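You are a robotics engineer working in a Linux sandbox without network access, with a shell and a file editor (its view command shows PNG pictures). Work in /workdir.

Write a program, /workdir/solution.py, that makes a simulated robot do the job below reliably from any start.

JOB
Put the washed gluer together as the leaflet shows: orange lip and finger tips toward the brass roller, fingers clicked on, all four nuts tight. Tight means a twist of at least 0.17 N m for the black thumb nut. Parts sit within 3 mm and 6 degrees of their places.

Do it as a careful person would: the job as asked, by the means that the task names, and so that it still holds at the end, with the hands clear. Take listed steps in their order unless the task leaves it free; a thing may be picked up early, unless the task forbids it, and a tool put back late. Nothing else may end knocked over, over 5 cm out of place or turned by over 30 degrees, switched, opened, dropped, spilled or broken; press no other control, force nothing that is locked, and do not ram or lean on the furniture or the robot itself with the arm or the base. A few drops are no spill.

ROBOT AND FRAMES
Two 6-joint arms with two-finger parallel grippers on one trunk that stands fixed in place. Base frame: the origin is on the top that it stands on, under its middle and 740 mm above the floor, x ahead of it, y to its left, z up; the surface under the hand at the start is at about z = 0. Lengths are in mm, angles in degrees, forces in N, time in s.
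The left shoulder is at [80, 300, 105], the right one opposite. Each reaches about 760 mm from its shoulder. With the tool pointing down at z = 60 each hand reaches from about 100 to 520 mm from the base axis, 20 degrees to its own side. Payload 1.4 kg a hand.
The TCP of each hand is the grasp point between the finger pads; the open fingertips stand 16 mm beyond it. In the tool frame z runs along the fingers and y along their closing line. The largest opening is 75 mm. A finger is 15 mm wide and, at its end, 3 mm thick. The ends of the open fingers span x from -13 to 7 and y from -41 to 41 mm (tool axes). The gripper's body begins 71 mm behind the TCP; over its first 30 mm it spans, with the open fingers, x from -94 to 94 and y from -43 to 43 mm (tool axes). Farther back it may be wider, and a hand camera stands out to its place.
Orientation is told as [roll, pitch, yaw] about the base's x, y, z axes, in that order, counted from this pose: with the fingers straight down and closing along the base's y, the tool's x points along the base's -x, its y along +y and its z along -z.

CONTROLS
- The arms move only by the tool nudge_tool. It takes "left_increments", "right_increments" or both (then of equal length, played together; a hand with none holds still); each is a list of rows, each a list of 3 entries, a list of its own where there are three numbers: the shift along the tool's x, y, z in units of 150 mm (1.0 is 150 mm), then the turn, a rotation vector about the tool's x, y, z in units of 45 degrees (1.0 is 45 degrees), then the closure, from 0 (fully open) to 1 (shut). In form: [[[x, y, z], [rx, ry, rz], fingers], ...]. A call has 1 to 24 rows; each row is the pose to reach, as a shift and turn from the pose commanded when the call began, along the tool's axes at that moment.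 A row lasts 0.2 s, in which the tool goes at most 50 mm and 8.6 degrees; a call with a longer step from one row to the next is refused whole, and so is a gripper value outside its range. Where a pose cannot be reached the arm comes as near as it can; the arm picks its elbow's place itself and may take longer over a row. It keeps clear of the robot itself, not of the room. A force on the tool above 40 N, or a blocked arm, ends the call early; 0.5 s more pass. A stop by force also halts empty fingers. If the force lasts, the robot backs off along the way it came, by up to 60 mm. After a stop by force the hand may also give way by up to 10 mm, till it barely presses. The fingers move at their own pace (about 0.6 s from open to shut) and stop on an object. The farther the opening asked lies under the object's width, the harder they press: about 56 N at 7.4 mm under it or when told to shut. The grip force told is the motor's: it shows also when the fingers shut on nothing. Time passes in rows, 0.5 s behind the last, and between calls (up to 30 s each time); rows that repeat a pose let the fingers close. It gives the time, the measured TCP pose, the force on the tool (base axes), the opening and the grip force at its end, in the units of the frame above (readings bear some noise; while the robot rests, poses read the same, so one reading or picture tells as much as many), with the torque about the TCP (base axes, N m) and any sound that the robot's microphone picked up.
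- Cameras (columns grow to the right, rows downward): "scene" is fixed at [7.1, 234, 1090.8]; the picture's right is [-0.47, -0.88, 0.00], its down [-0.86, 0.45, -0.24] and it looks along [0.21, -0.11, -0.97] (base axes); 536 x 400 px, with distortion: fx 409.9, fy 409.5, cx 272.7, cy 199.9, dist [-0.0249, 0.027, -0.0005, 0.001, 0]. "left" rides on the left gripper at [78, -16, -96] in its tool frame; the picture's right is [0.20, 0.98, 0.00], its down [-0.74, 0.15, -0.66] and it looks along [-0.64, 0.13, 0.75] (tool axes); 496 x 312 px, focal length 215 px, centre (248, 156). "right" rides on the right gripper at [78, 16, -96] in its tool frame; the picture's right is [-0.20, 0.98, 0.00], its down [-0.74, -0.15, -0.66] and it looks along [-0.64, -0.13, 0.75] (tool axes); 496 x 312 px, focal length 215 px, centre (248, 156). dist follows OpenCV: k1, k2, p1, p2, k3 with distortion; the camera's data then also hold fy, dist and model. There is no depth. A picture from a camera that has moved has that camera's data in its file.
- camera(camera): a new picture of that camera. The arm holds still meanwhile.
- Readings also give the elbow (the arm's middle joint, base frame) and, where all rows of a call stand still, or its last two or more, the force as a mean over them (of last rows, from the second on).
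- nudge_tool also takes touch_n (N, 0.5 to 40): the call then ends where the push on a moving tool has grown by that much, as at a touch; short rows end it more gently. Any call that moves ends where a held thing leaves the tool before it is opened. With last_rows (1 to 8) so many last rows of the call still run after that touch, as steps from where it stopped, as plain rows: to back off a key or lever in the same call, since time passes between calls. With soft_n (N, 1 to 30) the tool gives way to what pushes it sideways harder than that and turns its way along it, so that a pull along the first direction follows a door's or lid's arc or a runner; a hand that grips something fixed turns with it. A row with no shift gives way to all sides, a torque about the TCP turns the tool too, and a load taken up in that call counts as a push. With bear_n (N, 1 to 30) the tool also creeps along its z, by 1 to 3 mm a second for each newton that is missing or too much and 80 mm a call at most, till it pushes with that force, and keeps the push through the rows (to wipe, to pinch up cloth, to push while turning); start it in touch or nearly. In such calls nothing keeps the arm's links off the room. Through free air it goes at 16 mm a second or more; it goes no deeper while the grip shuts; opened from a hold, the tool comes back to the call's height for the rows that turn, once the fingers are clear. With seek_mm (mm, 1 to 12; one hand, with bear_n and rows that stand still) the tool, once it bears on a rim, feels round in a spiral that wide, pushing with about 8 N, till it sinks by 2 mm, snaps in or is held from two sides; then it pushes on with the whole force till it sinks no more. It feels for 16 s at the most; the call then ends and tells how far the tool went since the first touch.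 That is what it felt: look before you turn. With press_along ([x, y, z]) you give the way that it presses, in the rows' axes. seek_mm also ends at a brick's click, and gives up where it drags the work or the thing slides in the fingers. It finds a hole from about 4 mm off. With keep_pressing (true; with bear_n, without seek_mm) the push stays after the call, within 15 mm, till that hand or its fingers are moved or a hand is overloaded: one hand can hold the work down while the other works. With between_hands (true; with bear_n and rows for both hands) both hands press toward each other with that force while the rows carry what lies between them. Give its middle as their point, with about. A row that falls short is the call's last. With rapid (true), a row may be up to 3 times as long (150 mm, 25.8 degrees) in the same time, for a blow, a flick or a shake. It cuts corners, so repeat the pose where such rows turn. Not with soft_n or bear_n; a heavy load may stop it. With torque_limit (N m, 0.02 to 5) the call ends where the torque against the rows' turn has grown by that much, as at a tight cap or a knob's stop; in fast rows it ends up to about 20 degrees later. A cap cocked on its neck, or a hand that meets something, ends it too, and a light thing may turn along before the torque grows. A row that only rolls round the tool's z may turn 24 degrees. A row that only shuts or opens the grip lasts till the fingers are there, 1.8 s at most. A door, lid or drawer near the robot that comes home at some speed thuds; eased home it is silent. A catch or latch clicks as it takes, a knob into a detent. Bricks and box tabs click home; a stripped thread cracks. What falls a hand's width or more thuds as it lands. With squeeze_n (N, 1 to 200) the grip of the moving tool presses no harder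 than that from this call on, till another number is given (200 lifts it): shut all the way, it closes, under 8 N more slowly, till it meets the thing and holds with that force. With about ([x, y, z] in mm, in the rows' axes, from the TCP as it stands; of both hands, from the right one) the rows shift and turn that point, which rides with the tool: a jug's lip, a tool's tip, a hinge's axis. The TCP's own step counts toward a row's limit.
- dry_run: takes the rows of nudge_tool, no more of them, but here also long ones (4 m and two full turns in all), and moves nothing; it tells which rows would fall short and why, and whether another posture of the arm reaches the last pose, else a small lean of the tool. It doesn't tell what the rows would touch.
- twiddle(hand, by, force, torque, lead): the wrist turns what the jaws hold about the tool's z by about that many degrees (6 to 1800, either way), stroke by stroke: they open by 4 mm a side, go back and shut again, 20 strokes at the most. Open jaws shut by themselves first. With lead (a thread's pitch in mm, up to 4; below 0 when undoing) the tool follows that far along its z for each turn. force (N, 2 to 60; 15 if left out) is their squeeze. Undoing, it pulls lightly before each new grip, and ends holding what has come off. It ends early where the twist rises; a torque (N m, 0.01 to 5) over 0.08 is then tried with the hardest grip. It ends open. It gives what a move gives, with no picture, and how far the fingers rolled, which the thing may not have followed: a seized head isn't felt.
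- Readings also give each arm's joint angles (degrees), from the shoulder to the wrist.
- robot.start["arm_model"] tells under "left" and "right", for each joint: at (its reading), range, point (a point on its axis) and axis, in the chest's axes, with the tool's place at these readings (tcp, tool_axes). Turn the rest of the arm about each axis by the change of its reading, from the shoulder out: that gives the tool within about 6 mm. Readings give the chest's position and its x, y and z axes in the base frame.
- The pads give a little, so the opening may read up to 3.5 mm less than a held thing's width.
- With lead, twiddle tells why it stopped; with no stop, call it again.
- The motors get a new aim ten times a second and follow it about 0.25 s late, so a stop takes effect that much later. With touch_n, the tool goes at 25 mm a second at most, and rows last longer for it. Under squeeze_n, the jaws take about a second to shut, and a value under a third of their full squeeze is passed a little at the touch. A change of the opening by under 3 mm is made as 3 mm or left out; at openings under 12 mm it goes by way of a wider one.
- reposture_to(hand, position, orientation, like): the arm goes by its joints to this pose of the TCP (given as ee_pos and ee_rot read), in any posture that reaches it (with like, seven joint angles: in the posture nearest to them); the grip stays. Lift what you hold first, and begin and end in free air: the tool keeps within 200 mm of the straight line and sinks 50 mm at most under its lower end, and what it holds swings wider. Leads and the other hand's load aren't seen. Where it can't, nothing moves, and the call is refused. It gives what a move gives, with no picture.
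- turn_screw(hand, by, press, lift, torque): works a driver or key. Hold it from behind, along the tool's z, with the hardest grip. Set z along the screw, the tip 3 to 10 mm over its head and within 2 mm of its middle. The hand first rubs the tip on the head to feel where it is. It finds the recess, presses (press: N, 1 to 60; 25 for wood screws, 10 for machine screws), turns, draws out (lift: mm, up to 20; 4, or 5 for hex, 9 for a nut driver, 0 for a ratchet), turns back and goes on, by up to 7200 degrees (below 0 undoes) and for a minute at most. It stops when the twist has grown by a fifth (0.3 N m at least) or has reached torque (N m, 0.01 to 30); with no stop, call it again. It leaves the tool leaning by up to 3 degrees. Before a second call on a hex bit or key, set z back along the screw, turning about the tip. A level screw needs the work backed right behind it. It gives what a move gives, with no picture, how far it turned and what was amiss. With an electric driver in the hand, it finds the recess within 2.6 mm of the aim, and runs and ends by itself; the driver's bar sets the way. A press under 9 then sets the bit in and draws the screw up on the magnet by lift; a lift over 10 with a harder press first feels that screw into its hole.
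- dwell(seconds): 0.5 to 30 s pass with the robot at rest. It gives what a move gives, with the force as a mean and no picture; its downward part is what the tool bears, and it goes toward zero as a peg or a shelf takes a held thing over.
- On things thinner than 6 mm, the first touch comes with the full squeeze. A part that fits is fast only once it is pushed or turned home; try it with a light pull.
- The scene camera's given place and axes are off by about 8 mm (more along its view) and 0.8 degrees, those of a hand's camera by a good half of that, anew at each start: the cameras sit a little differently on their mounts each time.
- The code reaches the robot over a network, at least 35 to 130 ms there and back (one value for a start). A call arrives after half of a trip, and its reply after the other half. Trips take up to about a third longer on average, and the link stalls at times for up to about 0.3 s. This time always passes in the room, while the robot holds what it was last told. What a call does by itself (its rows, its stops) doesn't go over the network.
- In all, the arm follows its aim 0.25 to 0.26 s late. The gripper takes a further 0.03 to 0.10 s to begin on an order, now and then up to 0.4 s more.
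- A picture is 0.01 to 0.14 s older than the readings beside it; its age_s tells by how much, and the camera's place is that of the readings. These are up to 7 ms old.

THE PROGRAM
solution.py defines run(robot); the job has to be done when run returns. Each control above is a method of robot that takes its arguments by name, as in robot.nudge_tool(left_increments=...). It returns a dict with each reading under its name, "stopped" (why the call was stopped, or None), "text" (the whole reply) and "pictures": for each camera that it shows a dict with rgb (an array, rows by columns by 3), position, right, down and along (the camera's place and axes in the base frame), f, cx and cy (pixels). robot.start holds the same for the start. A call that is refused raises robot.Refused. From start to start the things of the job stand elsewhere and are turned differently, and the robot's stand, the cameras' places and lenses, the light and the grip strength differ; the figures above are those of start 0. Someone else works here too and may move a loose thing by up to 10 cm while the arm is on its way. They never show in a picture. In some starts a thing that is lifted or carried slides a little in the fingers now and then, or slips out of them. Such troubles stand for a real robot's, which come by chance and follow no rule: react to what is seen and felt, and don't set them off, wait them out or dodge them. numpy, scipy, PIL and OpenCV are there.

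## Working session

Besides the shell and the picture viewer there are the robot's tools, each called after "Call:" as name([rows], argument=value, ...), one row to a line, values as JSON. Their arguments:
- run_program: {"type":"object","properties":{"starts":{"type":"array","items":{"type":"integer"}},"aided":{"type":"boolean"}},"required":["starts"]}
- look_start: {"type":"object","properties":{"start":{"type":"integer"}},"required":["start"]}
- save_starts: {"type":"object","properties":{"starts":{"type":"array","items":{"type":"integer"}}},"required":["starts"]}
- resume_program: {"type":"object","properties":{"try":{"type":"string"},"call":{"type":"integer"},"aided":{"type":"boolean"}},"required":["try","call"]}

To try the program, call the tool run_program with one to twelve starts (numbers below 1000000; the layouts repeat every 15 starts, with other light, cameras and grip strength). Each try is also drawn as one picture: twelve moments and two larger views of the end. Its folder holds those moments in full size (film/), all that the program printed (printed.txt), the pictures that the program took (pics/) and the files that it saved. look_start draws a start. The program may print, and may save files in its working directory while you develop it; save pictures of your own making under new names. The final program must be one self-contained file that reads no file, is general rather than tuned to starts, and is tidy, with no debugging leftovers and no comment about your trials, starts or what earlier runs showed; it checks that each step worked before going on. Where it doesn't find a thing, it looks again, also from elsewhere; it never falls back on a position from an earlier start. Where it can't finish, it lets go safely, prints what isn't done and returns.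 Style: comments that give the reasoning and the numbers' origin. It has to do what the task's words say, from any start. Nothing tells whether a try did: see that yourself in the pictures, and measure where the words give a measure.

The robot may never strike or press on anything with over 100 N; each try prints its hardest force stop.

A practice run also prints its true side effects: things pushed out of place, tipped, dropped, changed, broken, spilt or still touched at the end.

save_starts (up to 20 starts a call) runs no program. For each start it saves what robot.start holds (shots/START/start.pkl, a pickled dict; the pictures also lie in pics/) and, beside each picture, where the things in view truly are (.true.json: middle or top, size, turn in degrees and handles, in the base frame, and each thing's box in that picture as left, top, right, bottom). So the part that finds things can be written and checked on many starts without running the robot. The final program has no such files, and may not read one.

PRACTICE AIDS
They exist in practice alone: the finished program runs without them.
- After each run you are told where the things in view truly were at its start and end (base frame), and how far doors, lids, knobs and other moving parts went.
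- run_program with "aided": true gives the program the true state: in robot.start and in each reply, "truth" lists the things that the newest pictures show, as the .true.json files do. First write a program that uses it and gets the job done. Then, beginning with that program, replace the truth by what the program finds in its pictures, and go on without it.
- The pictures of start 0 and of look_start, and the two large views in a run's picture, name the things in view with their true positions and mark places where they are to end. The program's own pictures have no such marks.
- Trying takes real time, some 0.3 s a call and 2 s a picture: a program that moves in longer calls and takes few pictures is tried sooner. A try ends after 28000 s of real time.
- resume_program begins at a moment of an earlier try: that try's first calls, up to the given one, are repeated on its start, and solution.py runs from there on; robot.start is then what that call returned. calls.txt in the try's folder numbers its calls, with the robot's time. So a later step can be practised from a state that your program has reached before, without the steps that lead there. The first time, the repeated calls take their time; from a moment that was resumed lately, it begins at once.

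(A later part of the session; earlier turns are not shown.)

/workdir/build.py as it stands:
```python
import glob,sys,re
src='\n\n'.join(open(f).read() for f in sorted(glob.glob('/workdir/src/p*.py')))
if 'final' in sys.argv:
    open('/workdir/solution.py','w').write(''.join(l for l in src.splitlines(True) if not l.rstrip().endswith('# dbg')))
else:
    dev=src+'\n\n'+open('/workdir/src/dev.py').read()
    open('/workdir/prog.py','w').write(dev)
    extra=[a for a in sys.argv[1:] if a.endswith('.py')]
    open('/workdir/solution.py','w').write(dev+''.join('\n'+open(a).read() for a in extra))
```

```bash
sleep 120; cd /workdir; cat /tmp/bash_jobs.1000/d07ecadad590/stdout | tail -n 16; cat /tmp/bash_jobs.1000/d07ecadad590/rc; ps aux | grep t62 | head -4
```

```text
    for o in Pool(2).starmap(test,J[:int(sys.argv[1])]): print(o)
 2 |pan L0 |bea L7 L14 |rol L7 |bar R7 |bar R21 |fin R14 R7>L7 R28>L7 |bea R0>L7 R7 |rol L7 |cap L7 R14 |nut L7 L7 R14 R7 |pla R7 
 3 |pan L0 |bea L7 L14 |rol L7 |bar R7 |bar R14 |fin R14 R21 R-7>L7 |bea R7>L7 R-7>R7 |rol L7 |cap L7 R-14>R14 |nut L7 L7 R14 L14 |pla R7 
 4 |pan L0 |bea L7 L14 |rol L7 |bar R7 |bar R21 |fin R14 R-14>L7 L14>L7 |bea R0>L7 R14 |rol L7 |cap L7 R14 |nut L7 L7 R14 L14 |pla R14>R7 
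 5 |pan L0 |bea L7 L14 |rol L7 |bar R7 |bar R21 |fin R14 R0>L7 R-14>L7 |bea R0>L7 R7 |rol L7 |cap L7 R14 |nut L7 L7 R14 L14 |pla R0>R7 
 6 |pan L0 |bea L7 L14 |rol L7 |bar R7 |bar R21 |fin R14 R21 R14>L0 |bea R0>L7 R7 |rol L7 |cap L7 R14 |nut L7 L7 R14 L14 |pla L21>R7 
 7 |pan L0 |bea L7 L14 |rol L7 |bar R14 |bar R21 |fin R21 R-14>L7 R-7>L7 |bea R0>L7 R14 |rol L7 |cap L7 R14 |nut L7 L7 R14 L14 |pla R0>R7 
 8 |pan L0 |bea L7 L-7>R7 |rol L7 |bar R7 |bar R14 |fin R14 R21 R21>L0 |bea R0>L7 R7 |rol L7 |cap L7 R-28>R14 |nut L7 L7 R14 L14 |pla R0>R7 
 9 |pan L0 |bea L7 L-14>R7 |rol L7 |bar R7 |bar R21 |fin R14 R21 R28>L7 |bea R0>L7 R7 |rol L7 |cap L7 R-14>R14 |nut L7 L7 R14 L14 |pla R0>R7 
12 |pan L0 |bea L7 L-14>R14 |rol L7 |bar R14 |bar R21 |fin R21 R14>L7 R21>L7 |bea R0>L7 R28>R14 |rol L7 |cap L7 R-21>R14 |nut L7 L7 R14 L14 |pla R0>R7 
13 |pan L0 |bea L7 L14 |rol L7 |bar R7 |bar R21 |fin R14 R21 R0>L7 |bea R0>L7 R14 |rol L7 |cap L7 R-21>R14 |nut L7 L7 R14 L14 |pla R0>R7 
14 |pan L0 |bea L7 L14 |rol L7 |bar R7 |bar R21 |fin R14 R21 R-14>L7 |bea R0>L7 R14 |rol L7 |cap L7 R-28>R14 |nut L7 L7 R14 R7 |pla R0>R7 
 0 |pan L0 |bea L7 L0>R7 |rol L7 |bar R7 |bar R14 |fin R14 R21 R-7>L7 |bea R0>L7 R14 |rol L7 |cap L7 R14 |nut L14 L7 R14 L14 |pla R7 
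10 |pan L0 |bea L7 L14 |rol L7 |bar R7 |bar R21 |fin R14 R0>L7 R0>L7 |bea R0>L7 R7 |rol L7 |cap L7 R-21>R14 |nut L7 L7 R14 L14 |pla R7 
 1 |pan L0 |bea L7 L-7>R14 |rol L7 |bar R14 |bar R21 |fin R21 R0>L7 R28>L7 |bea R0>L7 R14 |rol L7 |cap L7 R14 |nut L7 L7 R14 R14 |pla R14 
jammed, stuck [84  1]
0
agent      903  0.0  0.0   4320  2640 ?        S    02:00   0:00 grep t62
```

```bash
cd /workdir; python3 build.py; python3 lint.py; cat endpics.py; ls runs | tail -n 12; df -h /workdir | tail -n 1
```

```text
undefined []
unused defs ['__getattr__', 'restore', '__init__', 'sys']
unused attrs {'label'}
unused globals []
unbound footprint ['CORNER', 'SIZE']
"""last hand picture that shows most of the three finger seats from behind, for each start"""
import sys,glob,json,cv2,numpy as np
from ld import grid as tiles, save
run=int(sys.argv[1]); T=[]
for st in sys.argv[2:]:
    d=f'runs/{run:03d}_start{st}'; im=cv2.imread(sorted(glob.glob(d+'/film/*.png'))[-1])[...,::-1]
    b=cv2.GaussianBlur(im.astype(float),(0,0),1); m=((b[...,0]>1.6*b[...,1])&(b[...,0]>70)&(b[...,0]>1.8*b[...,2]))
    m[:,:150]=0; m[:,400:]=0; m[260:]=0
    y,x=np.argwhere(m).mean(0).astype(int); c=im[max(0,y-45):y+45,x-55:x+55]
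    c=cv2.resize(c,(550,450),interpolation=cv2.INTER_CUBIC); c=np.ascontiguousarray((255*(c/255.)**.7).astype(np.uint8)); cv2.putText(c,st,(5,25),0,.8,(255,255,0),2); T.append(c)
save('a',tiles(T,3))
028_start81
028_start82
028_start83
028_start84
029_start85
029_start86
029_start87
029_start88
029_start89
029_start90
029_start91
029_start92
/dev/vda        252G  7.6G   74G  10% /
```

Call:
run_program(starts=[85,89,91,63,64,65])

```text
start 85: the program ran to its end; ended at 2827 s after 1645 calls; force stops 0; side effects: none; picture: runs/030_start85/film.png
truly, at the start (base frame, mm): bronze bearing middle [142.0, 409.0, 15.0], turned -100.0 degrees; nylon bearing middle [329.0, -345.0, 16.0], turned -114.0 degrees; red cheek cap middle [291.0, 498.0, 5.0], turned -104.0 degrees; bronze bearing middle [244.0, 450.0, 15.0], turned -87.0 degrees; nylon bearing middle [470.0, -350.0, 16.0], turned -91.0 degrees; red cheek cap middle [197.0, -346.0, 5.0], turned -83.0 degrees; steel glue pan middle [202.0, 298.0, 12.0], turned -84.0 degrees; brass glue roller middle [324.0, 315.0, 25.0], turned -90.0 degrees; black rubber roller middle [396.0, 315.0, 25.0], turned -90.0 degrees; orange wiper bar middle [312.0, -184.0, 8.0], turned -88.0 degrees; peg bar middle [379.0, -208.0, 11.0], turned -91.0 degrees; steel feed plate middle [233.0, -197.0, 17.0], turned -88.0 degrees; black thumb nut middle [192.0, 171.0, 7.0], turned -78.0 degrees; black thumb nut middle [179.0, 104.0, 7.0], turned -74.0 degrees; black thumb nut middle [170.0, 34.0, 7.0], turned -70.0 degrees; black thumb nut middle [217.0, -59.0, 7.0], turned -103.0 degrees
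truly, at the end (base frame, mm): bronze bearing middle [355.0, -30.0, 41.0], turned -90.0 degrees; red cheek cap middle [355.0, 150.0, 95.0], turned -90.0 degrees; nylon bearing middle [355.0, -30.0, 72.0], turned -90.0 degrees; red cheek cap middle [354.0, -29.0, 95.0], turned 90.0 degrees; steel glue pan middle [355.0, 61.0, 26.0], turned 90.0 degrees; brass glue roller middle [354.0, 61.0, 46.0], turned 90.0 degrees; black rubber roller middle [355.0, 59.0, 80.0], turned 90.0 degrees; orange wiper bar middle [315.0, 60.0, 49.0], turned -90.0 degrees; peg bar middle [405.0, 60.0, 52.0], turned -90.0 degrees; steel feed plate middle [289.0, 60.0, 70.0], turned -90.0 degrees; black thumb nut middle [327.0, -30.0, 106.0], turned -136.0 degrees; black thumb nut middle [327.0, 150.0, 106.0], turned -43.0 degrees; black thumb nut middle [383.0, 150.0, 106.0], turned -34.0 degrees; black thumb nut middle [383.0, -30.0, 106.0], turned 128.0 degrees; brass stripper finger middle [392.0, 60.0, 64.0], turned -90.0 degrees; brass stripper finger middle [392.0, 104.0, 64.0], turned -90.0 degrees
Setback with the wiper bar: stopped in row 5 (right hand): the held thing left the tool.
Setback with the brass finger: it is out of reach.
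The gluer is put together.

start 89: the program ran to its end; ended at 3119 s after 1859 calls; force stops 0; side effects: none; picture: runs/030_start89/film.png
truly, at the start (base frame, mm): bronze bearing middle [254.0, 411.0, 15.0], turned -53.0 degrees; nylon bearing middle [340.0, -308.0, 16.0], turned -79.0 degrees; red cheek cap middle [304.0, 474.0, 5.0], turned -118.0 degrees; bronze bearing middle [212.0, 477.0, 15.0], turned -105.0 degrees; nylon bearing middle [475.0, -258.0, 16.0], turned -122.0 degrees; red cheek cap middle [165.0, -313.0, 5.0], turned -63.0 degrees; steel glue pan middle [176.0, 290.0, 12.0], turned -102.0 degrees; brass glue roller middle [324.0, 315.0, 25.0], turned -90.0 degrees; black rubber roller middle [396.0, 315.0, 25.0], turned -90.0 degrees; orange wiper bar middle [296.0, -173.0, 8.0], turned -102.0 degrees; peg bar middle [370.0, -175.0, 11.0], turned -87.0 degrees; steel feed plate middle [145.0, -164.0, 7.0], turned -72.0 degrees; black thumb nut middle [150.0, 89.0, 7.0], turned -104.0 degrees; black thumb nut middle [197.0, 119.0, 7.0], turned -96.0 degrees; black thumb nut middle [210.0, 19.0, 7.0], turned -117.0 degrees; black thumb nut middle [180.0, -32.0, 7.0], turned -69.0 degrees
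truly, at the end (base frame, mm): nylon bearing middle [355.0, 150.0, 72.0], turned 90.0 degrees; red cheek cap middle [354.0, 151.0, 95.0], turned -90.0 degrees; bronze bearing middle [355.0, 150.0, 41.0], turned -90.0 degrees; nylon bearing middle [355.0, -30.0, 72.0], turned -90.0 degrees; red cheek cap middle [355.0, -31.0, 95.0], turned -90.0 degrees; steel glue pan middle [355.0, 61.0, 26.0], turned 90.0 degrees; brass glue roller middle [355.0, 60.0, 46.0], turned 90.0 degrees; black rubber roller middle [355.0, 60.0, 80.0], turned 90.0 degrees; orange wiper bar middle [316.0, 60.0, 49.0], turned -90.0 degrees; peg bar middle [405.0, 59.0, 52.0], turned -90.0 degrees; steel feed plate middle [289.0, 60.0, 70.0], turned -90.0 degrees; black thumb nut middle [383.0, 150.0, 106.0], turned -68.0 degrees; black thumb nut middle [327.0, 150.0, 106.0], turned -65.0 degrees; black thumb nut middle [327.0, -30.0, 106.0], turned -171.0 degrees; black thumb nut middle [383.0, -30.0, 106.0], turned -172.0 degrees; brass stripper finger middle [393.0, 103.0, 64.0], turned -90.0 degrees
Setback with the glue pan: stopped in row 6 (left hand): the held thing left the tool.
Setback with the glue pan: stopped in row 7 (left hand): the held thing left the tool.
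Setback with the bronze bearing: stopped in row 9 (left hand): the held thing left the tool.
Setback with the bronze bearing: it is not where it was.
Setback with the bronze bearing: stopped in row 8 (left hand): the held thing left the tool.
Setback with the bronze bearing: stopped in row 8 (left hand): the held thing left the tool.
Setback with the bronze bearing: it is out of reach.
Setback with the red cap: stopped in row 6 (right hand): the held thing left the tool.
Setback with the red cap: stopped in row 5 (right hand): the held thing left the tool.
The gluer is put together.

start 91: the program ran to its end; ended at 2686 s after 1622 calls; force stops 0; side effects: none; picture: runs/030_start91/film.png
truly, at the start (base frame, mm): bronze bearing middle [200.0, 411.0, 15.0], turned -117.0 degrees; nylon bearing middle [318.0, -342.0, 16.0], turned -95.0 degrees; red cheek cap middle [347.0, 453.0, 5.0], turned -110.0 degrees; bronze bearing middle [139.0, 417.0, 15.0], turned -73.0 degrees; nylon bearing middle [523.0, -315.0, 16.0], turned -73.0 degrees; red cheek cap middle [232.0, -384.0, 5.0], turned -106.0 degrees; steel glue pan middle [188.0, 280.0, 12.0], turned -78.0 degrees; brass glue roller middle [324.0, 315.0, 25.0], turned -90.0 degrees; black rubber roller middle [396.0, 315.0, 25.0], turned -90.0 degrees; orange wiper bar middle [310.0, -196.0, 8.0], turned -93.0 degrees; peg bar middle [368.0, -177.0, 11.0], turned -89.0 degrees; steel feed plate middle [222.0, -171.0, 17.0], turned -88.0 degrees; black thumb nut middle [164.0, 76.0, 7.0], turned -91.0 degrees; black thumb nut middle [208.0, 72.0, 7.0], turned -100.0 degrees; black thumb nut middle [172.0, 15.0, 7.0], turned -82.0 degrees; black thumb nut middle [223.0, -13.0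, 7.0], turned -84.0 degrees
truly, at the end (base frame, mm): bronze bearing middle [355.0, 150.0, 41.0], turned -90.0 degrees; nylon bearing middle [355.0, 150.0, 72.0], turned 90.0 degrees; red cheek cap middle [355.0, 151.0, 95.0], turned -90.0 degrees; nylon bearing middle [355.0, -30.0, 72.0], turned -90.0 degrees; red cheek cap middle [355.0, -31.0, 95.0], turned -90.0 degrees; steel glue pan middle [355.0, 61.0, 26.0], turned 90.0 degrees; brass glue roller middle [355.0, 60.0, 46.0], turned 90.0 degrees; black rubber roller middle [354.0, 60.0, 80.0], turned 90.0 degrees; orange wiper bar middle [315.0, 60.0, 49.0], turned -90.0 degrees; peg bar middle [405.0, 59.0, 52.0], turned -90.0 degrees; steel feed plate middle [289.0, 60.0, 70.0], turned -90.0 degrees; black thumb nut middle [383.0, 150.0, 106.0], turned -54.0 degrees; black thumb nut middle [327.0, 150.0, 106.0], turned -71.0 degrees; black thumb nut middle [383.0, -30.0, 106.0], turned -134.0 degrees; black thumb nut middle [327.0, -30.0, 106.0], turned 170.0 degrees; brass stripper finger middle [393.0, 104.0, 64.0], turned -90.0 degrees
Setback with the glue pan: stopped in row 5 (left hand): the held thing left the tool.
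Setback with the red cap: the pose is out of reach.
Setback with the red cap: there is no free way.
The gluer is put together.

start 63: the program ran to its end; ended at 2536 s after 1473 calls; force stops 0; side effects: none; picture: runs/030_start63/film.png
truly, at the start (base frame, mm): bronze bearing middle [162.0, 420.0, 15.0], turned -96.0 degrees; nylon bearing middle [225.0, -349.0, 16.0], turned -105.0 degrees; red cheek cap middle [363.0, 474.0, 5.0], turned -59.0 degrees; bronze bearing middle [223.0, 413.0, 15.0], turned -100.0 degrees; nylon bearing middle [484.0, -332.0, 16.0], turned -108.0 degrees; red cheek cap middle [225.0, -297.0, 5.0], turned -112.0 degrees; steel glue pan middle [214.0, 293.0, 12.0], turned -64.0 degrees; brass glue roller middle [324.0, 315.0, 25.0], turned -90.0 degrees; black rubber roller middle [396.0, 315.0, 25.0], turned -90.0 degrees; orange wiper bar middle [302.0, -186.0, 8.0], turned -89.0 degrees; peg bar middle [350.0, -175.0, 11.0], turned -88.0 degrees; steel feed plate middle [233.0, -170.0, 17.0], turned -93.0 degrees; black thumb nut middle [165.0, 55.0, 7.0], turned -77.0 degrees; black thumb nut middle [193.0, 138.0, 7.0], turned -116.0 degrees; black thumb nut middle [169.0, 10.0, 7.0], turned -85.0 degrees; black thumb nut middle [219.0, -48.0, 7.0], turned -110.0 degrees
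truly, at the end (base frame, mm): bronze bearing middle [355.0, -30.0, 41.0], turned -90.0 degrees; nylon bearing middle [355.0, -30.0, 72.0], turned -90.0 degrees; red cheek cap middle [355.0, 150.0, 95.0], turned -90.0 degrees; red cheek cap middle [354.0, -31.0, 95.0], turned 90.0 degrees; steel glue pan middle [355.0, 61.0, 26.0], turned 90.0 degrees; brass glue roller middle [354.0, 61.0, 46.0], turned 90.0 degrees; black rubber roller middle [355.0, 61.0, 80.0], turned 90.0 degrees; orange wiper bar middle [316.0, 60.0, 49.0], turned -90.0 degrees; peg bar middle [405.0, 59.0, 52.0], turned -90.0 degrees; steel feed plate middle [289.0, 60.0, 70.0], turned -90.0 degrees; black thumb nut middle [383.0, 150.0, 106.0], turned -2.0 degrees; black thumb nut middle [327.0, -30.0, 106.0], turned -84.0 degrees; black thumb nut middle [327.0, 150.0, 106.0], turned -11.0 degrees; black thumb nut middle [383.0, -30.0, 106.0], turned 149.0 degrees; brass stripper finger middle [392.0, 59.0, 64.0], turned -90.0 degrees; brass stripper finger middle [392.0, 15.0, 64.0], turned -90.0 degrees
Setback with the brass finger: it is out of reach.
The gluer is put together.

start 64: the program ran to its end; ended at 2643 s after 1522 calls; force stops 0; side effects: none; picture: runs/030_start64/film.png
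truly, at the start (base frame, mm): nylon bearing middle [379.0, -282.0, 16.0], turned -79.0 degrees; red cheek cap middle [294.0, 482.0, 5.0], turned -75.0 degrees; bronze bearing middle [211.0, 504.0, 15.0], turned -67.0 degrees; nylon bearing middle [485.0, -356.0, 16.0], turned -68.0 degrees; red cheek cap middle [283.0, -390.0, 5.0], turned -108.0 degrees; steel glue pan middle [213.0, 280.0, 12.0], turned -98.0 degrees; brass glue roller middle [324.0, 315.0, 25.0], turned -90.0 degrees; black rubber roller middle [396.0, 315.0, 25.0], turned -90.0 degrees; orange wiper bar middle [291.0, -208.0, 8.0], turned -91.0 degrees; peg bar middle [453.0, -208.0, 11.0], turned -92.0 degrees; steel feed plate middle [106.0, -103.0, 7.0], turned -85.0 degrees; black thumb nut middle [166.0, 96.0, 7.0], turned -105.0 degrees; black thumb nut middle [224.0, 163.0, 7.0], turned -93.0 degrees; black thumb nut middle [186.0, 45.0, 7.0], turned -118.0 degrees; black thumb nut middle [214.0, -57.0, 7.0], turned -74.0 degrees; brass stripper finger middle [476.0, 19.0, 7.0], turned 17.0 degrees
truly, at the end (base frame, mm): bronze bearing middle [355.0, -30.0, 41.0], turned -90.0 degrees; red cheek cap middle [355.0, 150.0, 95.0], turned -90.0 degrees; nylon bearing middle [355.0, -30.0, 72.0], turned -90.0 degrees; red cheek cap middle [354.0, -31.0, 95.0], turned -90.0 degrees; steel glue pan middle [355.0, 61.0, 26.0], turned 90.0 degrees; brass glue roller middle [354.0, 60.0, 46.0], turned 90.0 degrees; black rubber roller middle [354.0, 59.0, 80.0], turned 90.0 degrees; orange wiper bar middle [315.0, 59.0, 49.0], turned -90.0 degrees; peg bar middle [405.0, 59.0, 52.0], turned -90.0 degrees; steel feed plate middle [289.0, 60.0, 70.0], turned -90.0 degrees; black thumb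 nut middle [327.0, 150.0, 106.0], turned -74.0 degrees; black thumb nut middle [327.0, -30.0, 106.0], turned -153.0 degrees; black thumb nut middle [383.0, 150.0, 106.0], turned -89.0 degrees; black thumb nut middle [383.0, -30.0, 106.0], turned -139.0 degrees; brass stripper finger middle [392.0, 103.0, 64.0], turned -90.0 degrees; brass stripper finger middle [392.0, 59.0, 64.0], turned -90.0 degrees
The gluer is put together.

start 65: the program ran to its end; ended at 2587 s after 1504 calls; force stops 0; side effects: none; picture: runs/030_start65/film.png
truly, at the start (base frame, mm): nylon bearing middle [250.0, -260.0, 16.0], turned -93.0 degrees; red cheek cap middle [412.0, 468.0, 5.0], turned -87.0 degrees; bronze bearing middle [238.0, 463.0, 15.0], turned -93.0 degrees; nylon bearing middle [343.0, -364.0, 16.0], turned -80.0 degrees; red cheek cap middle [223.0, -363.0, 5.0], turned -98.0 degrees; steel glue pan middle [169.0, 277.0, 12.0], turned -89.0 degrees; brass glue roller middle [324.0, 315.0, 25.0], turned -90.0 degrees; black rubber roller middle [396.0, 315.0, 25.0], turned -90.0 degrees; orange wiper bar middle [317.0, -196.0, 8.0], turned -88.0 degrees; peg bar middle [474.0, -126.0, 11.0], turned -86.0 degrees; steel feed plate middle [163.0, -164.0, 7.0], turned -81.0 degrees; black thumb nut middle [210.0, 157.0, 7.0], turned -108.0 degrees; black thumb nut middle [193.0, 94.0, 7.0], turned -121.0 degrees; black thumb nut middle [166.0, 10.0, 7.0], turned -84.0 degrees; black thumb nut middle [188.0, -40.0, 7.0], turned -78.0 degrees; brass stripper finger middle [422.0, -103.0, 7.0], turned 20.0 degrees
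truly, at the end (base frame, mm): bronze bearing middle [355.0, -30.0, 41.0], turned -90.0 degrees; nylon bearing middle [355.0, -30.0, 72.0], turned -90.0 degrees; red cheek cap middle [355.0, 149.0, 95.0], turned -90.0 degrees; bronze bearing middle [355.0, 150.0, 41.0], turned -90.0 degrees; nylon bearing middle [355.0, 150.0, 72.0], turned 90.0 degrees; red cheek cap middle [355.0, -31.0, 95.0], turned -90.0 degrees; steel glue pan middle [355.0, 61.0, 26.0], turned 90.0 degrees; brass glue roller middle [355.0, 60.0, 46.0], turned 90.0 degrees; black rubber roller middle [355.0, 60.0, 80.0], turned 90.0 degrees; orange wiper bar middle [316.0, 61.0, 49.0], turned -90.0 degrees; peg bar middle [405.0, 60.0, 52.0], turned -90.0 degrees; steel feed plate middle [289.0, 60.0, 70.0], turned -90.0 degrees; black thumb nut middle [327.0, -30.0, 106.0], turned -120.0 degrees; black thumb nut middle [383.0, 150.0, 106.0], turned -82.0 degrees; black thumb nut middle [327.0, 150.0, 106.0], turned -7.0 degrees; black thumb nut middle [383.0, -30.0, 106.0], turned -138.0 degrees
Setback with the wiper bar: it is not where it was.
The gluer is put together.
```

```bash
cd /workdir; python3 endpics.py 30 85 89 91 63 64 65; grep -n -B14 -A14 "TROUBLE the pose" runs/030_start91/notes.txt | cut -c1-200
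```

```text
507-[762 p148]   held SLID 82/92 [ 0.06 -0.09 -1.    0.18  0.33  0.92]
508-[762 p148]   frame 0.82 199 [ 0.19  0.01 -0.27  0.04 -0.14 -0.02]
509-[762 p148]   line up [ 0.71  0.11  0.43 -0.34 -0.72  0.09]
510-[765 p148]    go 2 [ 0.21 -0.19  0.43] 0.17 [-0.05 -0.06  0.07 -0.09 -0.04 -0.01]
511-[769 p148]   sink 0.4,-0.6,19.5 0.6,0.1,10.8 -0.3,0.8,2.7 0.0,0.5,0.2
512-[771 p148]   released [-0.2  -0.31  0.1 ]
513-[773 p149]   frame 0.73 211 [ 0.07  0.09 -0.4  -0.15  0.03  0.01]
514-[773 p149]   fitted 0.85 223 -0.32
515-[773 p149] step 6 clock 1227.40
516-[773 p149] == red cap ('right', (0, 0, 1.5), 180, 14) True seat  [ 365.73  -26.32   89.8     0.      0.   -179.37]
517-[779 p150]   lying 0.96 0.96 238 [-3.19  0.22  0.55  0.06  0.19  0.07]
518-[784 p150]    go 4 [-0.15 -1.13  0.36] -0.28 [ 0.06 -0.08  0.06 -0.01 -0.07  0.3 ]
519-[785 p151]   lying 0.92 0.92 238 [-0.28 -0.12  0.06 -0.06 -0.01  0.09]
520-[786 p151] STOP right None ["right hand out of reach, approached as far as the arm can: row 2 (row 2: the arm would meet the robot's body; short by 3.0 mm and 0.0 degrees)"]
521:[786 p151] TROUBLE the pose is out of reach
522-[786 p151] == red cap ('right', (0, 0, 1.5), 180, 21) True seat  [ 365.73  -26.32   89.8     0.      0.   -179.37]
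523-[787 p151] dry right hand would fall short: row 16 (row 16: the arm would meet the robot's body; short by 6.0 mm and 0.0 degrees; no clear posture reaches the last pose from here; it does with the
524-[788 p151] dry right hand would fall short: row 18 (row 18: the arm would meet the robot's body; short by 7.0 mm and 0.0 degrees; no clear posture reaches the last pose from here; it does with the
525-[789 p151] dry right hand would fall short: row 20 (row 20: the arm would meet the robot's body; short by 9.0 mm and 0.0 degrees; no clear posture reaches the last pose from here; it does with the
526-[790 p151] dry right hand would fall short: row 22 (row 22: the arm would meet the robot's body; short by 8.0 mm and 0.0 degrees; no clear posture reaches the last pose from here; it does with the
527-[791 p151] dry right hand would fall short: row 12 (row 12: the arm would meet the robot's body; short by 9.0 mm and 0.0 degrees; no clear posture reaches the last pose from here; it does with the
528-[792 p151] dry right hand would fall short: row 13 (row 13: the arm would meet the robot's body; short by 9.0 mm and 0.0 degrees; no clear posture reaches the last pose from here; it does with the
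529-[793 p151] dry right hand would fall short: row 14 (row 14: the arm would meet the robot's body; short by 6.0 mm and 0.0 degrees; no clear posture reaches the last pose from here; it does with the
530-[794 p151] dry right hand would fall short: row 15 (row 15: the arm would meet the robot's body; short by 5.0 mm and 0.0 degrees; no clear posture reaches the last pose from here; it does with the
531-[795 p151] dry right hand would fall short: row 15 (row 15: the arm would meet the robot's body; short by 5.0 mm and 0.0 degrees; no clear posture reaches the last pose from here; it does with the
532-[796 p151] dry right hand would fall short: row 16 (row 16: the arm would meet the robot's body; short by 6.0 mm and 0.0 degrees; no clear posture reaches the last pose from here; it does with the
533-[797 p151] dry right hand would fall short: row 17 (row 17: the arm would meet the robot's body; short by 5.0 mm and 0.0 degrees; no clear posture reaches the last pose from here; it does with the
534-[798 p151] dry right hand would fall short: row 17 (row 17: the arm would meet the robot's body; short by 5.0 mm and 0.0 degrees; no clear posture reaches the last pose from here; it does with the
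535-[799 p151] dry right hand would fall short: row 16 (row 16: the arm would meet the robot's body; short by 6.0 mm and 0.0 degrees; no clear posture reaches the last pose from here; it does with the
```

View /workdir/v/a.png

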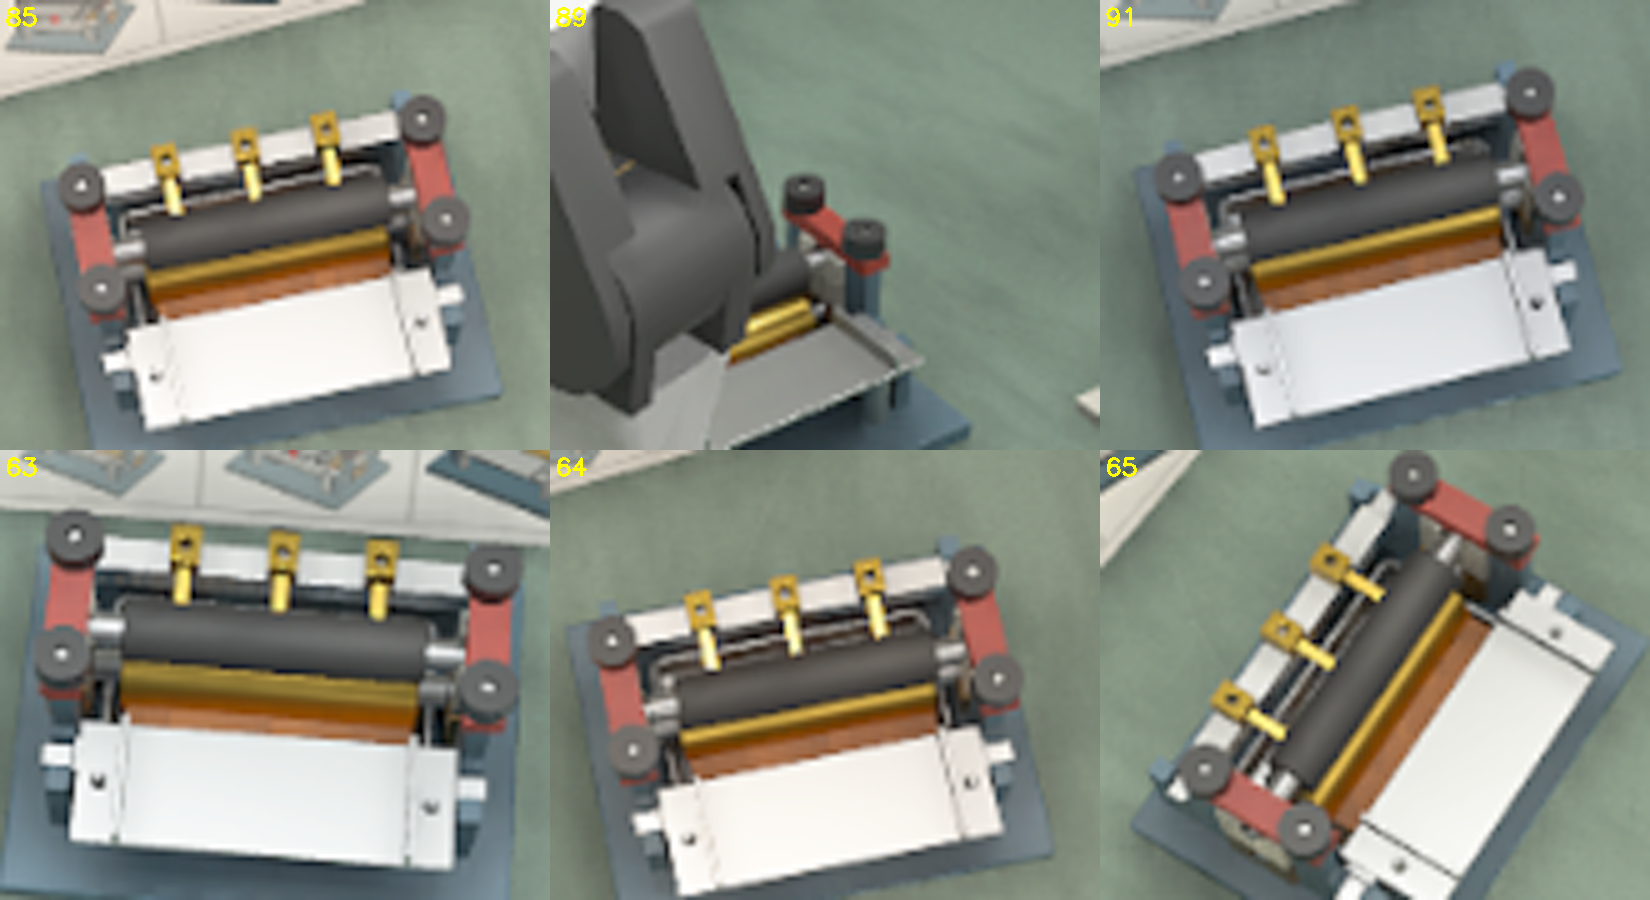

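```bash
cd /workdir; tail -n 12 runs/030_start89/notes.txt | cut -c1-220; ls runs/030_start89/film; grep -n "push" runs/030_start89/notes.txt; grep -n "TROUBLE\|STOP" runs/030_start89/notes.txt | cut -c1-200; sed -n 536,560p runs/030_start91/notes.txt | cut -c1-160
```

```text
[1844 p274]   frame 0.86 22 [-0.4  -0.87 -1.36  0.16 -0.09  0.01]
[1844 p274]   line up [-0.14  0.01 -0.66 -0.16 -0.01  0.  ]
[1845 p274]    go 0 [ 0.62  0.28 -1.  ] 2.40 [-0.04  0.08 -0.13  0.02 -0.03 -0.01]
[1846 p275]   held  98/97 [-0.39  0.02  0.03  0.04  0.22 -0.02]
[1846 p275]   frame 1.00 16 [-0.4  -1.15 -0.99  0.11 -0.07  0.02]
[1846 p275]   line up [-0.57 -0.01 -2.02 -0.04  0.33  0.16]
[1851 p275]    go 4 [-0.86 -0.39 -0.32] 2.44 [ 0.01  0.07 -0.11 -0.01 -0.    0.02]
[1853 p275]   sink -0.0,1.2,10.6 -0.5,0.7,-0.7
[1855 p275]   released [-0.09 -0.   -0.3 ]
[1857 p276]   frame 1.00 26 [-0.54 -0.5  -0.86  0.08 -0.07 -0.01]
[1857 p276]   fitted 0.93 344 -0.98
[1859 p276] cpu 270.92 real 4043.70 clock 3118.80
00_0s.png
01_77s.png
02_148s.png
03_295s.png
04_573s.png
05_791s.png
06_1082s.png
07_1333s.png
08_1823s.png
09_2486s.png
10_2760s.png
11_3119s.png
406:[630 p149]   push 25.00 True
437:[682 p156]   push 13.00 True
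481:[756 p167]   push 19.00 True
90:[112 p34] STOP left stopped in row 6 (left hand): the held thing left the tool; the commanded pose is now the measured one []
91:[112 p34] TROUBLE stopped in row 6 (left hand): the held thing left the tool; the commanded pose is now the measured one
105:[146 p41] STOP left stopped in row 7 (left hand): the held thing left the tool; the commanded pose is now the measured one []
106:[146 p41] TROUBLE stopped in row 7 (left hand): the held thing left the tool; the commanded pose is now the measured one
117:[162 p45] STOP left stopped in row 9 (left hand): the held thing left the tool; the commanded pose is now the measured one []
118:[162 p45] TROUBLE stopped in row 9 (left hand): the held thing left the tool; the commanded pose is now the measured one
123:[191 p53] TROUBLE it is not where it was
140:[228 p64] STOP left stopped in row 8 (left hand): the held thing left the tool; the commanded pose is now the measured one []
141:[228 p64] TROUBLE stopped in row 8 (left hand): the held thing left the tool; the commanded pose is now the measured one
182:[301 p81] STOP left stopped in row 8 (left hand): the held thing left the tool; the commanded pose is now the measured one []
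183:[301 p81] TROUBLE stopped in row 8 (left hand): the held thing left the tool; the commanded pose is now the measured one
233:[401 p106] TROUBLE it is out of reach
607:[934 p201] STOP right stopped in row 6 (right hand): the held thing left the tool; the commanded pose is now the measured one []
608:[934 p201] TROUBLE stopped in row 6 (right hand): the held thing left the tool; the commanded pose is now the measured one
622:[964 p207] STOP right stopped in row 5 (right hand): the held thing left the tool; the commanded pose is now the measured one []
623:[964 p207] TROUBLE stopped in row 5 (right hand): the held thing left the tool; the commanded pose is now the measured one
[800 p151] dry right hand would fall short: row 15 (row 15: the arm would meet the robot's body; short by 5.0 mm and 0.0 degrees; no clear posture reaches the l
[801 p151] dry right hand would fall short: row 15 (row 15: the arm would meet the robot's body; short by 5.0 mm and 0.0 degrees; no clear posture reaches the l
[802 p151] dry right hand would fall short: row 21 (row 21: the arm would meet the robot's body; short by 8.0 mm and 0.0 degrees; no clear posture reaches the l
[803 p151] dry right hand would fall short: row 20 (row 20: the arm would meet the robot's body; short by 8.0 mm and 0.0 degrees; no clear posture reaches the l
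[804 p151] dry right hand would fall short: row 20 (row 20: the arm would meet the robot's body; short by 8.0 mm and 0.0 degrees; no clear posture reaches the l
[805 p151] dry right hand would fall short: row 19 (row 19: the arm would meet the robot's body; short by 9.0 mm and 0.0 degrees; no clear posture reaches the l
[805 p151] TROUBLE there is no free way
[810 p152]   frame 0.91 496 [-0.21  0.44 -0.37  0.03  0.13  0.2 ]
[810 p152] == red cap ('right', (-25, 0, 1.5), 180, 14) True seat  [ 365.73  -26.32   89.8     0.      0.   -179.37]
[814 p153]   lying 0.87 0.87 221 [ 0.32  0.2   0.29 -0.05 -0.06 -0.12]
[816 p153]    go 1 [-0.35 -0.29 -0.42] -0.13 [ 0.01  0.01 -0.01 -0.    0.03  0.03]
[817 p154]   lying 0.87 0.87 238 [-0.5   0.08 -0.31  0.03  0.03  0.15]
[818 p154]   at grasp [-1.06  0.58  0.09]
[819 p154]   closed 17.10 [-1.17  0.26  0.19] 52.60
[820 p154]    go 0 [-0.78  0.35 -0.37] 0.06 [ 0.01  0.02 -0.01 -0.01  0.03  0.04]
[820 p154]   lifted 0.06 16.80
[821 p155]   held  96/96 [-0.39 -0.02  0.03  0.31 -0.27  0.37]
[824 p155]    go 0 [ 0.14 -0.38 -1.57] 0.18 [ 0.01  0.02 -0.01 -0.01  0.04  0.04]
[825 p156]   held  93/94 [-0.37 -0.07  0.02  0.37 -0.34  0.28]
[825 p156]   frame 0.90 115 [ 0.1   0.32 -1.12  0.19 -0.11 -0.04]
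[825 p156]   line up [-0.42  0.73 -2.65  0.03 -0.27 -0.06]
[826 p156]    go 0 [-0.08 -0.31 -0.86] 0.26 [ 0.02  0.03 -0.04  0.    0.04  0.02]
[827 p157]   held  94/95 [-0.39 -0.04  0.02  0.3  -0.4   0.19]
[827 p157]   frame 0.89 118 [-0.68 -0.1  -1.52  0.13 -0.12  0.11]
[827 p157]   line up [ 0.43  0.24 -2.46 -0.07 -0.14  0.03]
```

View /workdir/runs/030_start89/film.png

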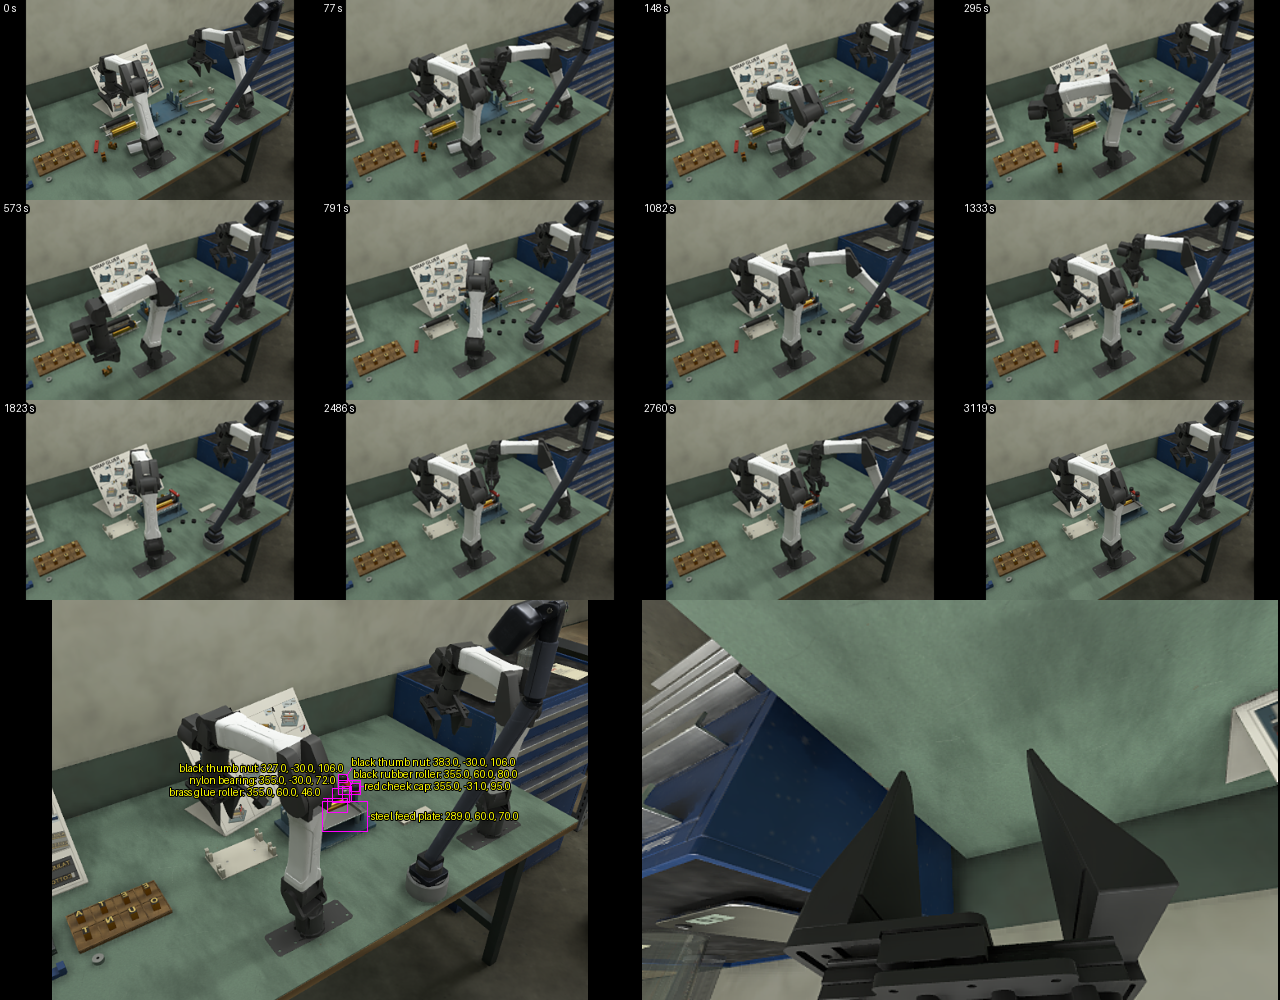

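```bash
cd /workdir; cat src/p2_vision.py; cat build.py
```

```text
# ---------------------------------------------------------------------------------------------
# Fitting shapes to pictures
# ---------------------------------------------------------------------------------------------

NEAR = 120.0  # about the distance from a hand camera to its fingertips
NEUTRAL = 30  # the vote of an edge sample that cannot be seen; one on a clear edge gives 8 times that, a byte's worth


def sigmas(position, angle):
    """Uncertainties of a pose, from mm and degrees (one number, or one for each axis)."""
    return np.r_[np.broadcast_to(position, 3), np.radians(np.broadcast_to(angle, 3))]


def grid(reach, step, axes=np.eye(3)[:2]):
    """Offsets within a disc or ball along the given axes."""
    line = np.arange(-(reach // step), reach // step + 1) * step
    points = np.stack(np.meshgrid(*[line] * len(axes)), -1).reshape(-1, len(axes))
    return points[norm(points, axis=1) <= reach] @ axes


def direction_bins(normals):
    return np.round(np.arctan2(normals[:, 1], normals[:, 0]) / np.pi * 8).astype(int) % 8


class Fit:
    """A fitted pose, the share of the edge samples that lie on an edge, and their number."""

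    def __init__(self, pose, share=0.0, count=0, information=None):
        self.pose, self.share, self.count, self.information = pose, share, count, information


class View:
    """A picture with its camera's pose. Poses given to its methods are in the same axes as that."""

    def __init__(self, picture):
        self.rgb = picture["rgb"]
        self.focal = picture["f"]
        self.centre = np.array([picture["cx"], picture["cy"]]) - 0.5  # pixel middles are whole numbers here
        self.size = np.array(self.rgb.shape[1::-1])
        self.camera = shift(*picture["position"])
        axes = np.c_[picture["right"], picture["down"], picture["along"]]
        self.camera[:3, :3] = Rotation.from_matrix(axes).as_matrix()
        # The gamma lifts the shadows, where much of the dark blue frame lies.
        self.image = cv2.GaussianBlur(255 * (self.rgb / np.float32(255)) ** np.float32(0.7), (0, 0), 0.5)
        self.blockers = []  # (shape, pose in the camera's axes) of what rides with the camera
        self.oriented = None
        # Light and colour cast vary, so colours are told as log ratios to the table's green.
        logs = np.log(cv2.GaussianBlur(self.rgb.astype(np.float32), (0, 0), 0.8) + 3)
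        colour = np.dstack([logs[..., 0] - logs[..., 1], logs[..., 2] - logs[..., 1], logs[..., 1]])
        green = colour[(colour[..., 0] < -0.06) & (colour[..., 1] < -0.04) & (colour[..., 2] > 3.8)]
        table = np.median(green, axis=0) if len(green) else 0
        self.colour = (colour - table).astype(np.float16)  # redder, bluer, brighter

    def pixels(self, points):
        """Where points in the camera's axes show."""
        return points[:, :2] / np.maximum(points[:, 2:], 1) * self.focal + self.centre

    def on_plane(self, uv, height=0.0):
        """The points at that height that show at these pixels (far away, if they look level or up)."""
        rays = np.c_[(uv - self.centre) / self.focal, np.ones(len(uv))] @ self.camera[:3, :3].T
        eye = self.camera[:3, 3]
        return eye + rays * (height - eye[2]) / np.minimum(rays[:, 2:], -1e-3)

    def unblocked(self, points, others=(), margin=3):
        """Which points (camera's axes) lie in the picture and are not behind the hand or `others`."""
        uv = self.pixels(points)
        free = (points[:, 2] > 20) & (uv > margin).all(1) & (uv < self.size - 1 - margin).all(1)
        to_camera = inv(self.camera)
        for shape, pose, grow in ([(s, p, 0.7) for s, p in self.blockers]
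                                  + [(s, to_camera @ p, 0.3) for s, p in others]):
            if free.any():
                back = inv(pose)
                free[free] = ~shape.hides(back[:3, 3], moved(back, points[free]), grow)
        return free

    def visible_edges(self, shape, pose, others=()):
        local = inv(self.camera) @ pose
        rows = shape.outline(inv(local)[:3, 3])
        return rows[self.unblocked(moved(local, rows[:, :3]), others)]

    def project_edges(self, rows, pose):
        """Edge samples in the camera's axes, their pixels, and the edges' normals in the picture."""
        local = inv(self.camera) @ pose
        points = moved(local, rows[:, :3])
        uv = self.pixels(points)
        along = self.pixels(points + 0.1 * rows[:, 3:] @ local[:3, :3].T) - uv
        return points, uv, np.c_[-along[:, 1], along[:, 0]] / (norm(along, axis=1, keepdims=True) + 1e-9)

    def nearest_edges(self, uv, normals, reach):
        """How far along each normal the likeliest edge lies (pixels), and its strength (0 to 1)."""
        t = np.arange(-reach - 1, reach + 1.01, 0.5)
        across = uv[:, None] + t[:, None] * normals[:, None]
        profile = 0
        for side in (-1, 0, 1):
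            at = (across + side * normals[:, None, ::-1] * [-1, 1]).astype(np.float32)
            profile = profile + cv2.remap(self.image, at, None, cv2.INTER_CUBIC, borderMode=cv2.BORDER_REPLICATE) / 3
        slope = norm(profile[:, 2:] - profile[:, :-2], axis=2)
        before, here, after, t = slope[:, :-2], slope[:, 1:-1], slope[:, 2:], t[2:-2]
        peak = (here > before) & (here >= after) & (here > 4)  # the grain gives slopes of up to 4
        merit = np.where(peak, np.minimum(here, 25) ** 0.7 * np.exp(-0.5 * (t / (0.6 * reach)) ** 2), 0)
        best = np.arange(len(uv)), merit.argmax(1)
        bend = np.minimum(before[best] - 2 * here[best] + after[best], -1e-6)
        offset = t[best[1]] + 0.25 * (before[best] - after[best]) / bend
        return np.where(peak[best], offset, 0), np.where(peak[best], np.minimum(here[best] / 15, 1), 0)

    def equations(self, rows, pose, anchor, reach):
        """Normal equations for a small move of the shape in the anchor's axes, and the share that fits."""
        points, uv, normals = self.project_edges(rows, pose)
        # Close to the camera, half a millimetre makes several pixels; there they count as if seen from farther off.
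        depth = np.maximum(points[:, 2:], NEAR)
        offset, strength = self.nearest_edges(uv, normals * depth / points[:, 2:], reach)
        local = inv(self.camera) @ anchor
        rate = self.focal / depth * np.c_[normals, -(normals * points[:, :2]).sum(1) / points[:, 2]]
        rate = rate @ local[:3, :3]
        J = np.c_[rate, np.cross(moved(inv(local), points), rate)]
        # An edge is found to 0.25 px, but neighbouring samples share their errors: each counts as 0.7 px.
        weight = 2 * strength / (1 + (offset / (0.3 * reach + 0.1)) ** 2) ** 2
        return J.T @ (J * weight[:, None]), J.T @ (weight * offset), np.mean((abs(offset) < 0.8) & (strength > 0))

    def fit(self, shape, pose, sigma, anchor=None, others=(), reaches=(3, 2, 1.5, 1.5), expected=None):
        """Moves the shape's edges onto the picture's, starting from `pose`.

        The shape is thought to lie at `expected`, give or take `sigma` in the anchor's axes.
        """
        expected = pose if expected is None else expected
        anchor = expected if anchor is None else anchor
        prior = np.diag(sigma ** -2.0)
        rows, seen_at = None, None
        for reach in reaches:
            if rows is None or gap(seen_at, pose)[0] > 1.5 or gap(seen_at, pose)[1] > 2:
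                rows, seen_at = self.visible_edges(shape, pose, others), pose
            if len(rows) < 8:
                return Fit(pose, information=0 * prior)
            H, g, share = self.equations(rows, pose, anchor, reach)
            strayed = untwist(inv(anchor) @ pose @ inv(expected) @ anchor)
            pose = anchor @ twist(np.linalg.solve(H + prior, g - prior @ strayed)) @ inv(anchor) @ pose
        return Fit(pose, share, len(rows), H)

    def silhouette(self, bodies, grow=0):
        """A mask of the pixels that the bodies cover, widened by `grow` pixels."""
        mask = np.zeros(self.rgb.shape[:2], np.uint8)
        for shape, pose in bodies:
            local = inv(self.camera) @ pose
            for corners in shape.corners_by_solid:
                points = moved(local, corners)
                points = points[points[:, 2] > 5]
                if len(points) > 2:
                    outline = cv2.convexHull((16 * self.pixels(points)).round().astype(np.int32))
                    cv2.fillConvexPoly(mask, outline, 1, shift=4)
        return cv2.dilate(mask, np.ones((2 * grow + 1,) * 2)) > 0

    def hand_mask(self):
        return self.silhouette([(shape, self.camera @ pose) for shape, pose in self.blockers], 3)

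    def edge_maps(self):
        """Edge strength for eight directions; capped, so that no single strong edge rules."""
        if self.oriented is None:
            smooth = cv2.GaussianBlur(self.image, (0, 0), 0.6)
            gx, gy = (cv2.Sobel(smooth, cv2.CV_32F, *d) / 8 for d in ((1, 0), (0, 1)))
            slopes = [norm(gx * np.float32(np.cos(t)) + gy * np.float32(np.sin(t)), axis=2)
                      for t in np.arange(8) * np.pi / 8]
            maps = [cv2.GaussianBlur(np.clip(slopes[k] - slopes[k - 4], 0, 8), (0, 0), 0.8) for k in range(8)]
            self.oriented = np.round(NEUTRAL * np.array(maps)).astype(np.uint8)
            self.oriented[:, self.hand_mask()] = NEUTRAL
        return self.oriented

    def votes(self, shape, pose, offsets):
        """How well the edges agree, for each of these offsets of the pose."""
        local = inv(self.camera) @ pose
        rows = shape.outline(inv(local)[:3, 3])
        points, _, normals = self.project_edges(rows[::1 + len(rows) // 120], pose)
        points = points + (offsets @ self.camera[:3, :3])[:, None]
        u, v = self.pixels(points.reshape(-1, 3)).round().astype(int).T.reshape((2,) + points.shape[:-1])
        inside = (u >= 0) & (v >= 0) & (u < self.size[0]) & (v < self.size[1])
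        return np.where(inside, self.edge_maps()[direction_bins(normals), v * inside, u * inside], NEUTRAL).mean(1)

    def sweep(self, shape, poses, offsets, count):
        """Tries each pose at each offset, and gives those at which the edges agree best."""
        found = []
        for pose in poses:
            votes = self.votes(shape, pose, offsets)
            found.append((votes.max(), shift(*offsets[votes.argmax()]) @ pose))
        return [pose for _, pose in sorted(found, key=lambda item: -item[0])[:count]]

    def slide(self, shape, poses, reach, count):
        """Shifts each pose across the picture, by up to `reach` pixels, to where the most edges agree."""
        maps = np.pad(np.float32(self.edge_maps()), ((0, 0), (reach, reach), (reach, reach)), constant_values=NEUTRAL)
        found = []
        for pose in poses:
            rows = self.visible_edges(shape, pose)
            if len(rows) < 8:
                continue
            points, uv, normals = self.project_edges(rows[::1 + len(rows) // 400], pose)
            votes = sum(maps[k, y:y + 2 * reach + 1, x:x + 2 * reach + 1]
                        for (x, y), k in zip(uv.round().astype(int), direction_bins(normals))) / len(uv)
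            y, x = np.unravel_index(votes.argmax(), votes.shape)
            step = np.array([x - reach, y - reach]) / np.mean(1 / points[:, 2]) / self.focal
            found.append((votes[y, x], shift(*self.camera[:3, :2] @ step) @ pose))
        return [pose for _, pose in sorted(found, key=lambda item: -item[0])[:count]]
import glob,sys,re
src='\n\n'.join(open(f).read() for f in sorted(glob.glob('/workdir/src/p*.py')))
if 'final' in sys.argv:
    open('/workdir/solution.py','w').write(''.join(l for l in src.splitlines(True) if not l.rstrip().endswith('# dbg')))
else:
    dev=src+'\n\n'+open('/workdir/src/dev.py').read()
    open('/workdir/prog.py','w').write(dev)
    extra=[a for a in sys.argv[1:] if a.endswith('.py')]
    open('/workdir/solution.py','w').write(dev+''.join('\n'+open(a).read() for a in extra))
```

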